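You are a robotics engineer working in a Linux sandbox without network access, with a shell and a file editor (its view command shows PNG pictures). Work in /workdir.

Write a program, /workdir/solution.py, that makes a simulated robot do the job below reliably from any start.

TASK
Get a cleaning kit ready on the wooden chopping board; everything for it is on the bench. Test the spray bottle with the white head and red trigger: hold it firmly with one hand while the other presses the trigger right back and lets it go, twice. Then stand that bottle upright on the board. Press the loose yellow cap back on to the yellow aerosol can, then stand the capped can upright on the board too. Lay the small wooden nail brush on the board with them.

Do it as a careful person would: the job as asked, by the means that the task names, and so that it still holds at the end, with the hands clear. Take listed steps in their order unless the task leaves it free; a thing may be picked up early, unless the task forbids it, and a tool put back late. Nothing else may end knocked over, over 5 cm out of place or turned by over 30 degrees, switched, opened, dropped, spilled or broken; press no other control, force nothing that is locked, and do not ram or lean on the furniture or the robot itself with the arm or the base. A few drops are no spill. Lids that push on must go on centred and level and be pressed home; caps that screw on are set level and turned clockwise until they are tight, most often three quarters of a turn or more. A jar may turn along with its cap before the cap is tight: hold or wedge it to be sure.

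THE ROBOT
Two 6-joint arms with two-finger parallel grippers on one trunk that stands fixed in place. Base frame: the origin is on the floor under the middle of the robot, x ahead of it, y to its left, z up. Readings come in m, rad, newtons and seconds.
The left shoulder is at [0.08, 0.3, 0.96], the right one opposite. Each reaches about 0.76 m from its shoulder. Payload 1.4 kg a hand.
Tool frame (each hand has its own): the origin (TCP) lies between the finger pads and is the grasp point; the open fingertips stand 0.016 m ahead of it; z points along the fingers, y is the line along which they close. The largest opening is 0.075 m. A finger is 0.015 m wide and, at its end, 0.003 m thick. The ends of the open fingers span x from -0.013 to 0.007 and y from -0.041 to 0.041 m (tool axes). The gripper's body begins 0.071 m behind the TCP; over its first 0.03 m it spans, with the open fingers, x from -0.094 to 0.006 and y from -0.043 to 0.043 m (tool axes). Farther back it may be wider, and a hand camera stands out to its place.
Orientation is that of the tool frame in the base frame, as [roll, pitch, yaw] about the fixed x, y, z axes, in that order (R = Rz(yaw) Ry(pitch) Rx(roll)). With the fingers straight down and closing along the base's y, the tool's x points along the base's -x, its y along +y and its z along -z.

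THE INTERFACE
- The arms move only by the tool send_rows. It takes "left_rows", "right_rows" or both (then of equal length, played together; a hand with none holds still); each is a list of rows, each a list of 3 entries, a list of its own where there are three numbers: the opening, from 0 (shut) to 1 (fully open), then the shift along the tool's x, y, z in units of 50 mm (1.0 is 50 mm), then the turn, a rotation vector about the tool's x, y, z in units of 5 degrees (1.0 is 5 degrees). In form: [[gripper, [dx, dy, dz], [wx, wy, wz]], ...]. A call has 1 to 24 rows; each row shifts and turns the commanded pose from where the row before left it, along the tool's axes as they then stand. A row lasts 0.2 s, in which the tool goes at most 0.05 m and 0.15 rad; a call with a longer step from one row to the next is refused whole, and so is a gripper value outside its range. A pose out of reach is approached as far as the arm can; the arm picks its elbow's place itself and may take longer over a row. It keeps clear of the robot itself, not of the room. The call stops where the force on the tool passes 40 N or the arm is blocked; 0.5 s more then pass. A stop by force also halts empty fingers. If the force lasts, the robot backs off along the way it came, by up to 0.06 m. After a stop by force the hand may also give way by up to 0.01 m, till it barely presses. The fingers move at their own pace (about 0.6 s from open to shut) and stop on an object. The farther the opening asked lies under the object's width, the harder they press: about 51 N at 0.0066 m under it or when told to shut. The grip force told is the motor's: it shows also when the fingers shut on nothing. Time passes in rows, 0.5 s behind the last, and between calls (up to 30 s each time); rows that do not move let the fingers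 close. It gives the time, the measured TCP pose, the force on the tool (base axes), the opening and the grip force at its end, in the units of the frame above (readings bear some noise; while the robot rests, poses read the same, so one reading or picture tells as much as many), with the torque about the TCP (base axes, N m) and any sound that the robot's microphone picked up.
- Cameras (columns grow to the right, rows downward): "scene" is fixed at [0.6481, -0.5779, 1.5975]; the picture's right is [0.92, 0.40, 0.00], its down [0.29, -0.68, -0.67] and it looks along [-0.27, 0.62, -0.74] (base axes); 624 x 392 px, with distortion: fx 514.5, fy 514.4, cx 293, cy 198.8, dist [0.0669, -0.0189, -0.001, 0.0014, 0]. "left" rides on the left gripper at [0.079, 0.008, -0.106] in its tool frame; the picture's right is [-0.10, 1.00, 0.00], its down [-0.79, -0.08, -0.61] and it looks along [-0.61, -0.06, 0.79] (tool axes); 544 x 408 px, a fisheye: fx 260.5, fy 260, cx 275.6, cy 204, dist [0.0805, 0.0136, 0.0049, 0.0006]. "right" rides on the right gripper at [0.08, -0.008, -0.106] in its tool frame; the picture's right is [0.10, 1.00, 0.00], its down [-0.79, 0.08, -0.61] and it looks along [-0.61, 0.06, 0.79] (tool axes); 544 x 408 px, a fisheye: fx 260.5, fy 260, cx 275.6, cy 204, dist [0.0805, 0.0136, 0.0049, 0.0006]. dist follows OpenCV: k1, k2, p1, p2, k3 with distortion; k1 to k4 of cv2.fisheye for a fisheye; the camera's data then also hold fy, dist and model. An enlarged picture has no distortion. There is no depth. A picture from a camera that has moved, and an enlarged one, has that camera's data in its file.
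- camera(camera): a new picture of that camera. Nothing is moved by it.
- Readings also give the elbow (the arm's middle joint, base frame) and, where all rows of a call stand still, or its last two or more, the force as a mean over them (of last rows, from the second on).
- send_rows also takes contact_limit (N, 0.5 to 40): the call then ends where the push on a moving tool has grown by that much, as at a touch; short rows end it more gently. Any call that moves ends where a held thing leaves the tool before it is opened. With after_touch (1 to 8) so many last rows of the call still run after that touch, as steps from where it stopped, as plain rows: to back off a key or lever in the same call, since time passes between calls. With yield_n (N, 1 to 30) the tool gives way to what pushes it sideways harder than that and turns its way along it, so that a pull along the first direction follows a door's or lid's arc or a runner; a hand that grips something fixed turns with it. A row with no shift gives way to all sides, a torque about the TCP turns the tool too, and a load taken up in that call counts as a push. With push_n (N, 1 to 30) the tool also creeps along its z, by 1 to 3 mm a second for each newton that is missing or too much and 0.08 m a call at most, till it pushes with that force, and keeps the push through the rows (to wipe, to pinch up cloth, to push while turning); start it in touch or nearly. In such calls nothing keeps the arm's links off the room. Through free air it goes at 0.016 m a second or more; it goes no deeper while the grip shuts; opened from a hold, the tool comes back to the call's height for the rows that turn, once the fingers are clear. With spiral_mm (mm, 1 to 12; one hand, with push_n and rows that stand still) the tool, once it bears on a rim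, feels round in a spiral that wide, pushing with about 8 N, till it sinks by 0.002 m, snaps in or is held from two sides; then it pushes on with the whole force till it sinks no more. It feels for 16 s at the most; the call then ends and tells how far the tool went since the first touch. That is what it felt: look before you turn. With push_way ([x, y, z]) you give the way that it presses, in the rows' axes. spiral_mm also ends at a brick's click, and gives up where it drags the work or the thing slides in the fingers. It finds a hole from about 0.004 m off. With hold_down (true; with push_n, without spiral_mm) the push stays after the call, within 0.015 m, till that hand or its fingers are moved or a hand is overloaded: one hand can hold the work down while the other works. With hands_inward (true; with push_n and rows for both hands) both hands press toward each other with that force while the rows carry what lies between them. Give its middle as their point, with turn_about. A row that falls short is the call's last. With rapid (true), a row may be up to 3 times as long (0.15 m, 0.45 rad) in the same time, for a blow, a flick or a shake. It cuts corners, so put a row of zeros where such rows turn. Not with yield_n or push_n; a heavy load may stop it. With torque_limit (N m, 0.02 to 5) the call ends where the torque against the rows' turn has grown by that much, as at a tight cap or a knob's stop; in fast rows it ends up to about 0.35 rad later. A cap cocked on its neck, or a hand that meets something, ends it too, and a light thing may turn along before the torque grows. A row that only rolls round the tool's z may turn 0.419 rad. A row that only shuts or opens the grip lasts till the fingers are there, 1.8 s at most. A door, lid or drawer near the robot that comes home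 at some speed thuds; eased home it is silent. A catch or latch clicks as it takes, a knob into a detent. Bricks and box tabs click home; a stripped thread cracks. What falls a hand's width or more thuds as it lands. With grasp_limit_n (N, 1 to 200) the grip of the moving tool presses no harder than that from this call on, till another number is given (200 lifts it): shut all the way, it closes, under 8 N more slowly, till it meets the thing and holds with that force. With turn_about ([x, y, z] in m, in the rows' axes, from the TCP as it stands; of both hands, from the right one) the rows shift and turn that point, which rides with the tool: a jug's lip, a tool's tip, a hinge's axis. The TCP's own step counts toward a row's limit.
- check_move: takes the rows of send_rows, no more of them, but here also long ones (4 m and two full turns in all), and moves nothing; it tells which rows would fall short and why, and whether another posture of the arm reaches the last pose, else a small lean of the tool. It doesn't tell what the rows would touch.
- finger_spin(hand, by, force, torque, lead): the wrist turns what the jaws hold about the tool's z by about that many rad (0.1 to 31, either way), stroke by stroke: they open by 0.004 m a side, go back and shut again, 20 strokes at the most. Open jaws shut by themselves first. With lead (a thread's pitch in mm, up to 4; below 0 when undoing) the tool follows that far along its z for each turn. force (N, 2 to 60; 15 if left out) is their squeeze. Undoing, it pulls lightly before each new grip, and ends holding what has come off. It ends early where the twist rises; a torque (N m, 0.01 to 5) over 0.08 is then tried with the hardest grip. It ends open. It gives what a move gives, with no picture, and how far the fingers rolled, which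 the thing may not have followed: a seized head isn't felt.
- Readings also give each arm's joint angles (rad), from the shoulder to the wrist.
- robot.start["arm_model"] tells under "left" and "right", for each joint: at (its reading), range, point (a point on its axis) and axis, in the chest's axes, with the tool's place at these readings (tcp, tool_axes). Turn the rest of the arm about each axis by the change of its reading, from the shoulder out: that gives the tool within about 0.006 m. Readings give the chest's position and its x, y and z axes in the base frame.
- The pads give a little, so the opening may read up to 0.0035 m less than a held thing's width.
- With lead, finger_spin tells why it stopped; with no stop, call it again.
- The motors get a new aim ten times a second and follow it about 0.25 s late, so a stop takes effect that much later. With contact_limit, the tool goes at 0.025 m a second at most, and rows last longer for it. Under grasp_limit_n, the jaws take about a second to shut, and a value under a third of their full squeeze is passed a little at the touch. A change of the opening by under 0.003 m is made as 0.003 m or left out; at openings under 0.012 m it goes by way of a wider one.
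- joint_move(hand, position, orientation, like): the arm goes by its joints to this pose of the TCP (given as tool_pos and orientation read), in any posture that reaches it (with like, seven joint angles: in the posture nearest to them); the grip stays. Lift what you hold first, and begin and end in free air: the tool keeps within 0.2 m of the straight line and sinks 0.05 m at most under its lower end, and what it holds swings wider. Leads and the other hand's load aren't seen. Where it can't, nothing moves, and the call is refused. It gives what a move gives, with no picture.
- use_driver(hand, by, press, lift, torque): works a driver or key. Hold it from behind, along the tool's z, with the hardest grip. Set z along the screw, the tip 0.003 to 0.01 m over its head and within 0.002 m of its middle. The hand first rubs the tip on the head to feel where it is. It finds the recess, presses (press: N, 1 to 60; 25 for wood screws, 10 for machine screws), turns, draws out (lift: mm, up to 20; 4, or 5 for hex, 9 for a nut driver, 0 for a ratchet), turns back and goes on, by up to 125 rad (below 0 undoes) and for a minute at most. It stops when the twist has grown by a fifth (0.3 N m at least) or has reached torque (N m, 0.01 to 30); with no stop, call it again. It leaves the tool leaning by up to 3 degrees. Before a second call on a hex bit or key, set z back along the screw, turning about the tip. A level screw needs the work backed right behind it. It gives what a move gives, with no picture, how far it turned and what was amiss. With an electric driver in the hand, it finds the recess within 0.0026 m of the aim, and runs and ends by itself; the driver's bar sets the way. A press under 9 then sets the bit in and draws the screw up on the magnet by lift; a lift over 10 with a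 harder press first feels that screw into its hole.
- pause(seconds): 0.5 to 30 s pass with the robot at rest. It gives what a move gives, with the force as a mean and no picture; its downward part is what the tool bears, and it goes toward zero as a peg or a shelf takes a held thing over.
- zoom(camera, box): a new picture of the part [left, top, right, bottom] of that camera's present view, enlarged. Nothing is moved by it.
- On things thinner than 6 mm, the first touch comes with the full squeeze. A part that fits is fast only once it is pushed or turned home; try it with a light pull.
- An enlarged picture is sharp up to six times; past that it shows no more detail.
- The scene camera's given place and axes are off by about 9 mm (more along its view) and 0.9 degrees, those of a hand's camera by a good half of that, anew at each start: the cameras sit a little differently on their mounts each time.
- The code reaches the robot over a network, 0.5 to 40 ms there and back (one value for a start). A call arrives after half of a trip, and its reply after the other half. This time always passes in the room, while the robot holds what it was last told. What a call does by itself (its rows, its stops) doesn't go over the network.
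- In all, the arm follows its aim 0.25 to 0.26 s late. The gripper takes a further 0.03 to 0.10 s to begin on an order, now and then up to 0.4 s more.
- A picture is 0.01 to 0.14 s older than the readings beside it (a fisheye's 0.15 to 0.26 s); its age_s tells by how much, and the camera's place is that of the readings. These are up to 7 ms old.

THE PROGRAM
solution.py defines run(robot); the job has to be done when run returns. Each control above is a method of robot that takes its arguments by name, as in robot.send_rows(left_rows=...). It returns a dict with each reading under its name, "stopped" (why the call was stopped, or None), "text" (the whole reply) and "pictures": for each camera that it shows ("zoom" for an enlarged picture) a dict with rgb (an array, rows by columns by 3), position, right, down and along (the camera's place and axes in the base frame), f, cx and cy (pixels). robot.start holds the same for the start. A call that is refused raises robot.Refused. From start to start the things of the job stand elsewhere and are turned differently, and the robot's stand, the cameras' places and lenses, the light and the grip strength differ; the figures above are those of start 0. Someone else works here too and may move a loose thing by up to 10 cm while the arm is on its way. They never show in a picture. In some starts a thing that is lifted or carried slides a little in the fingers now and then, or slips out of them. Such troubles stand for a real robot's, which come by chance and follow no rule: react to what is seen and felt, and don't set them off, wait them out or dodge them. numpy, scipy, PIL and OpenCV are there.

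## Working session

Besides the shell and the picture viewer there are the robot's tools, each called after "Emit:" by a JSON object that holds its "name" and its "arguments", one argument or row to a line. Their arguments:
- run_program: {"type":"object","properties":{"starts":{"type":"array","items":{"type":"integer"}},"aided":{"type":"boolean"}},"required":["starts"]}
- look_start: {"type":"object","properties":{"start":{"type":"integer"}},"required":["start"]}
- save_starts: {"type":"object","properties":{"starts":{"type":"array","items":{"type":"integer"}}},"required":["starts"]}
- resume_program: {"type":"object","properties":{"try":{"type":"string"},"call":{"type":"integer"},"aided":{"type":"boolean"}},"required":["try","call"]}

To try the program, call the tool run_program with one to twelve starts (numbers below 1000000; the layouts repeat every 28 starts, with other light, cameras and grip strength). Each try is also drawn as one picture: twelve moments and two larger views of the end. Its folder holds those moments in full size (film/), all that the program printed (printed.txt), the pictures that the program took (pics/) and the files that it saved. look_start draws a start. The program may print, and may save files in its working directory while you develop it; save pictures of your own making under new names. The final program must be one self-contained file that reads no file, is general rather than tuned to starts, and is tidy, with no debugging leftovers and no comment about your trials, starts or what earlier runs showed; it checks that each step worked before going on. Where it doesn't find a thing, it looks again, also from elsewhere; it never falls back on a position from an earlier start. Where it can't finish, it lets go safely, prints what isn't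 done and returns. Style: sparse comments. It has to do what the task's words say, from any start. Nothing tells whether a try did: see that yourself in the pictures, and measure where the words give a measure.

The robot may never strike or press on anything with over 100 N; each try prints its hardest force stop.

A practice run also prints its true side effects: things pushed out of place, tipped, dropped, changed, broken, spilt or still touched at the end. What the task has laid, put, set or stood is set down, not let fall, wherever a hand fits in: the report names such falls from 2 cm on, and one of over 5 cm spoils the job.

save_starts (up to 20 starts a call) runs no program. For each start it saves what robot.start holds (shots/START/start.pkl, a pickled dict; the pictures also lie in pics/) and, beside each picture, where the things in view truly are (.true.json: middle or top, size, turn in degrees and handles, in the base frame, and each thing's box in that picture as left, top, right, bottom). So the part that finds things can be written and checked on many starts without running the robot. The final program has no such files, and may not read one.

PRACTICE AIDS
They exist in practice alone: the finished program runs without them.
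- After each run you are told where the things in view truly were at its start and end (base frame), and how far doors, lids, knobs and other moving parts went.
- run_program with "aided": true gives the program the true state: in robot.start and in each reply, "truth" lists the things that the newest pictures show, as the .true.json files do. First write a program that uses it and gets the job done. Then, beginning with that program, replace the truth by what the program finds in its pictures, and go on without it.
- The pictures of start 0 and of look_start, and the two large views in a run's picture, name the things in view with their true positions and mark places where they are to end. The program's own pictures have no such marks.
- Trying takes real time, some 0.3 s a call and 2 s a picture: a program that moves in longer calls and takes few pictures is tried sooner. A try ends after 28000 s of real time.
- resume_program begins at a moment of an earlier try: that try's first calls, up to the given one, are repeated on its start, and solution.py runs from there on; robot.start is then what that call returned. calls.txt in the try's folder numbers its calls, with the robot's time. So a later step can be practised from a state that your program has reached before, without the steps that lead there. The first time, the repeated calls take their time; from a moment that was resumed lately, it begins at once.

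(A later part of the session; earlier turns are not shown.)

View /tmp/ends_165_180.png

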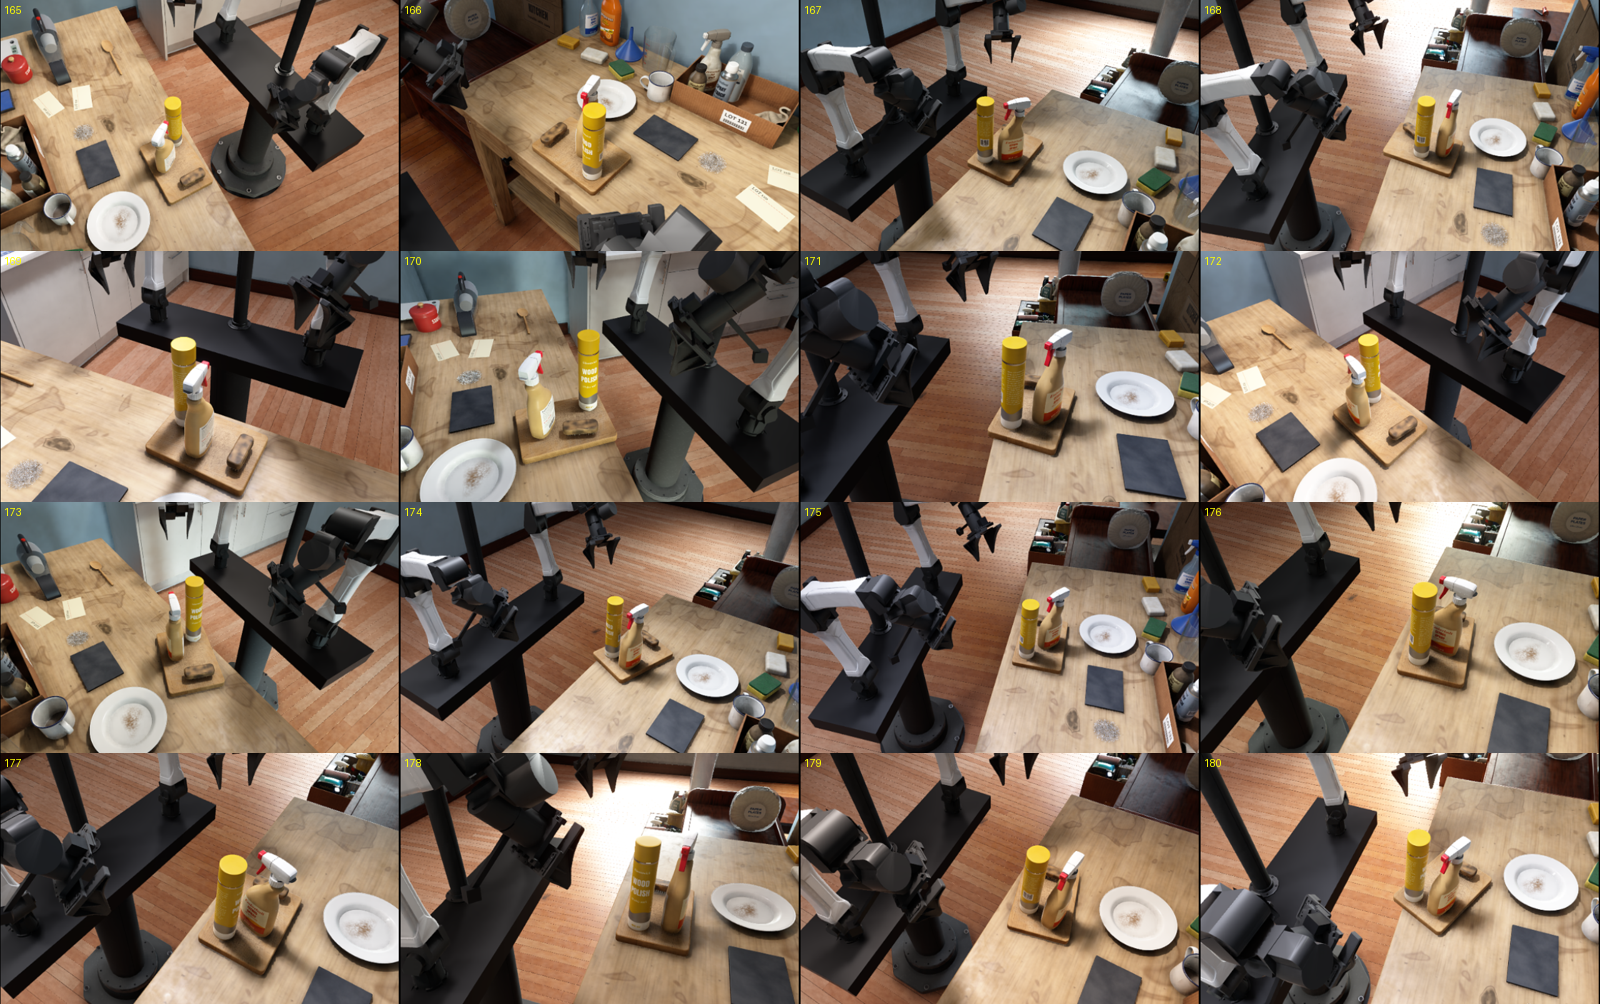

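View /workdir/runs/053_start177/film.png

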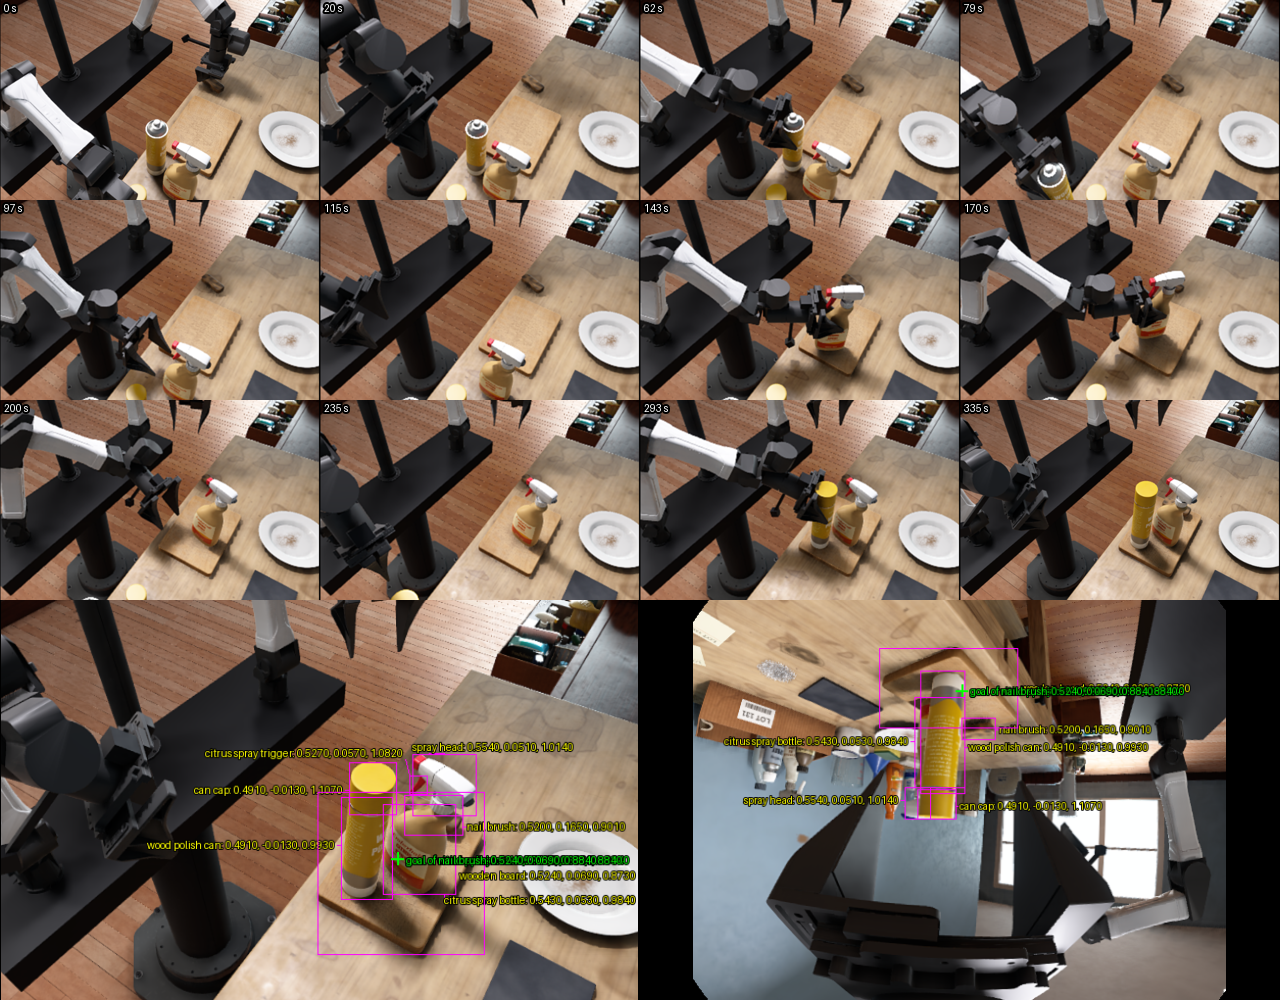

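View /workdir/runs/053_start179/film.png

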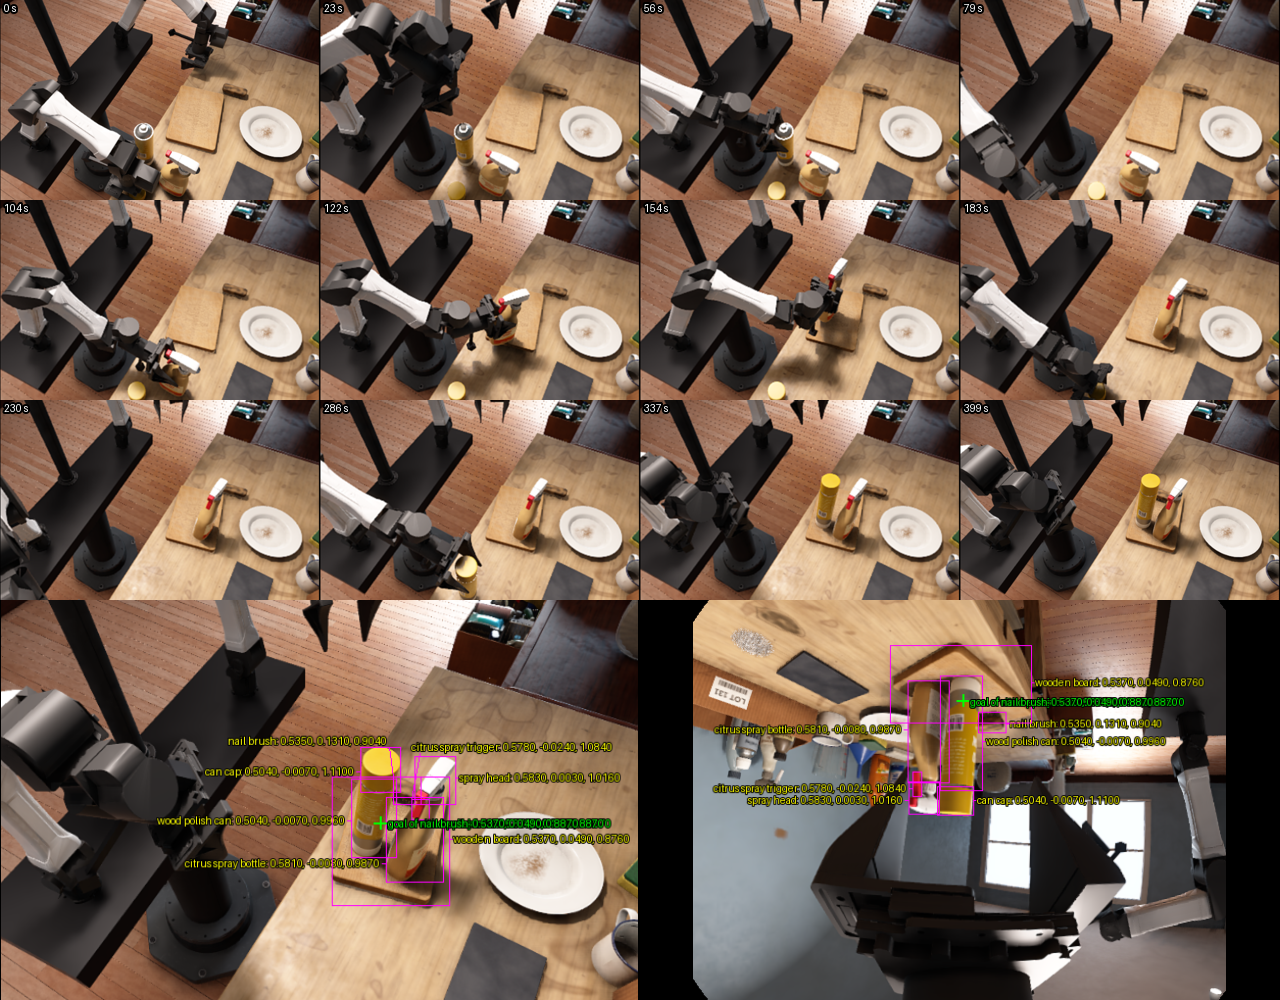

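```bash
cd /workdir && cmp solution.py runs/053_start180/solution.py && cmp solution.py runs/051_start153/solution.py && echo "identical to the tested file"; grep -n -E "open\(|pickle|np\.load|imread|imwrite|truth|\.save\(" solution.py; grep -n -E "^(import|from) " solution.py; grep -n "print(" solution.py
```

```text
identical to the tested file
2:from contextlib import suppress
3:from copy import copy
4:from itertools import product
6:import cv2
7:import numpy as np
8:from scipy.linalg import block_diag, eigvalsh
9:from scipy.ndimage import gaussian_filter, maximum_filter
10:from scipy.sparse import coo_matrix
11:from scipy.sparse.csgraph import connected_components, dijkstra
12:from scipy.spatial.distance import cdist
13:from scipy.spatial.transform import Rotation
1152:                print(f"Trying again: {setback}.")
1558:            print(f"Stopped because {reason}. Not done: {'; '.join(name for name, _ in steps[done:])}.")
1560:    print("The cleaning kit is ready on the board.")
```

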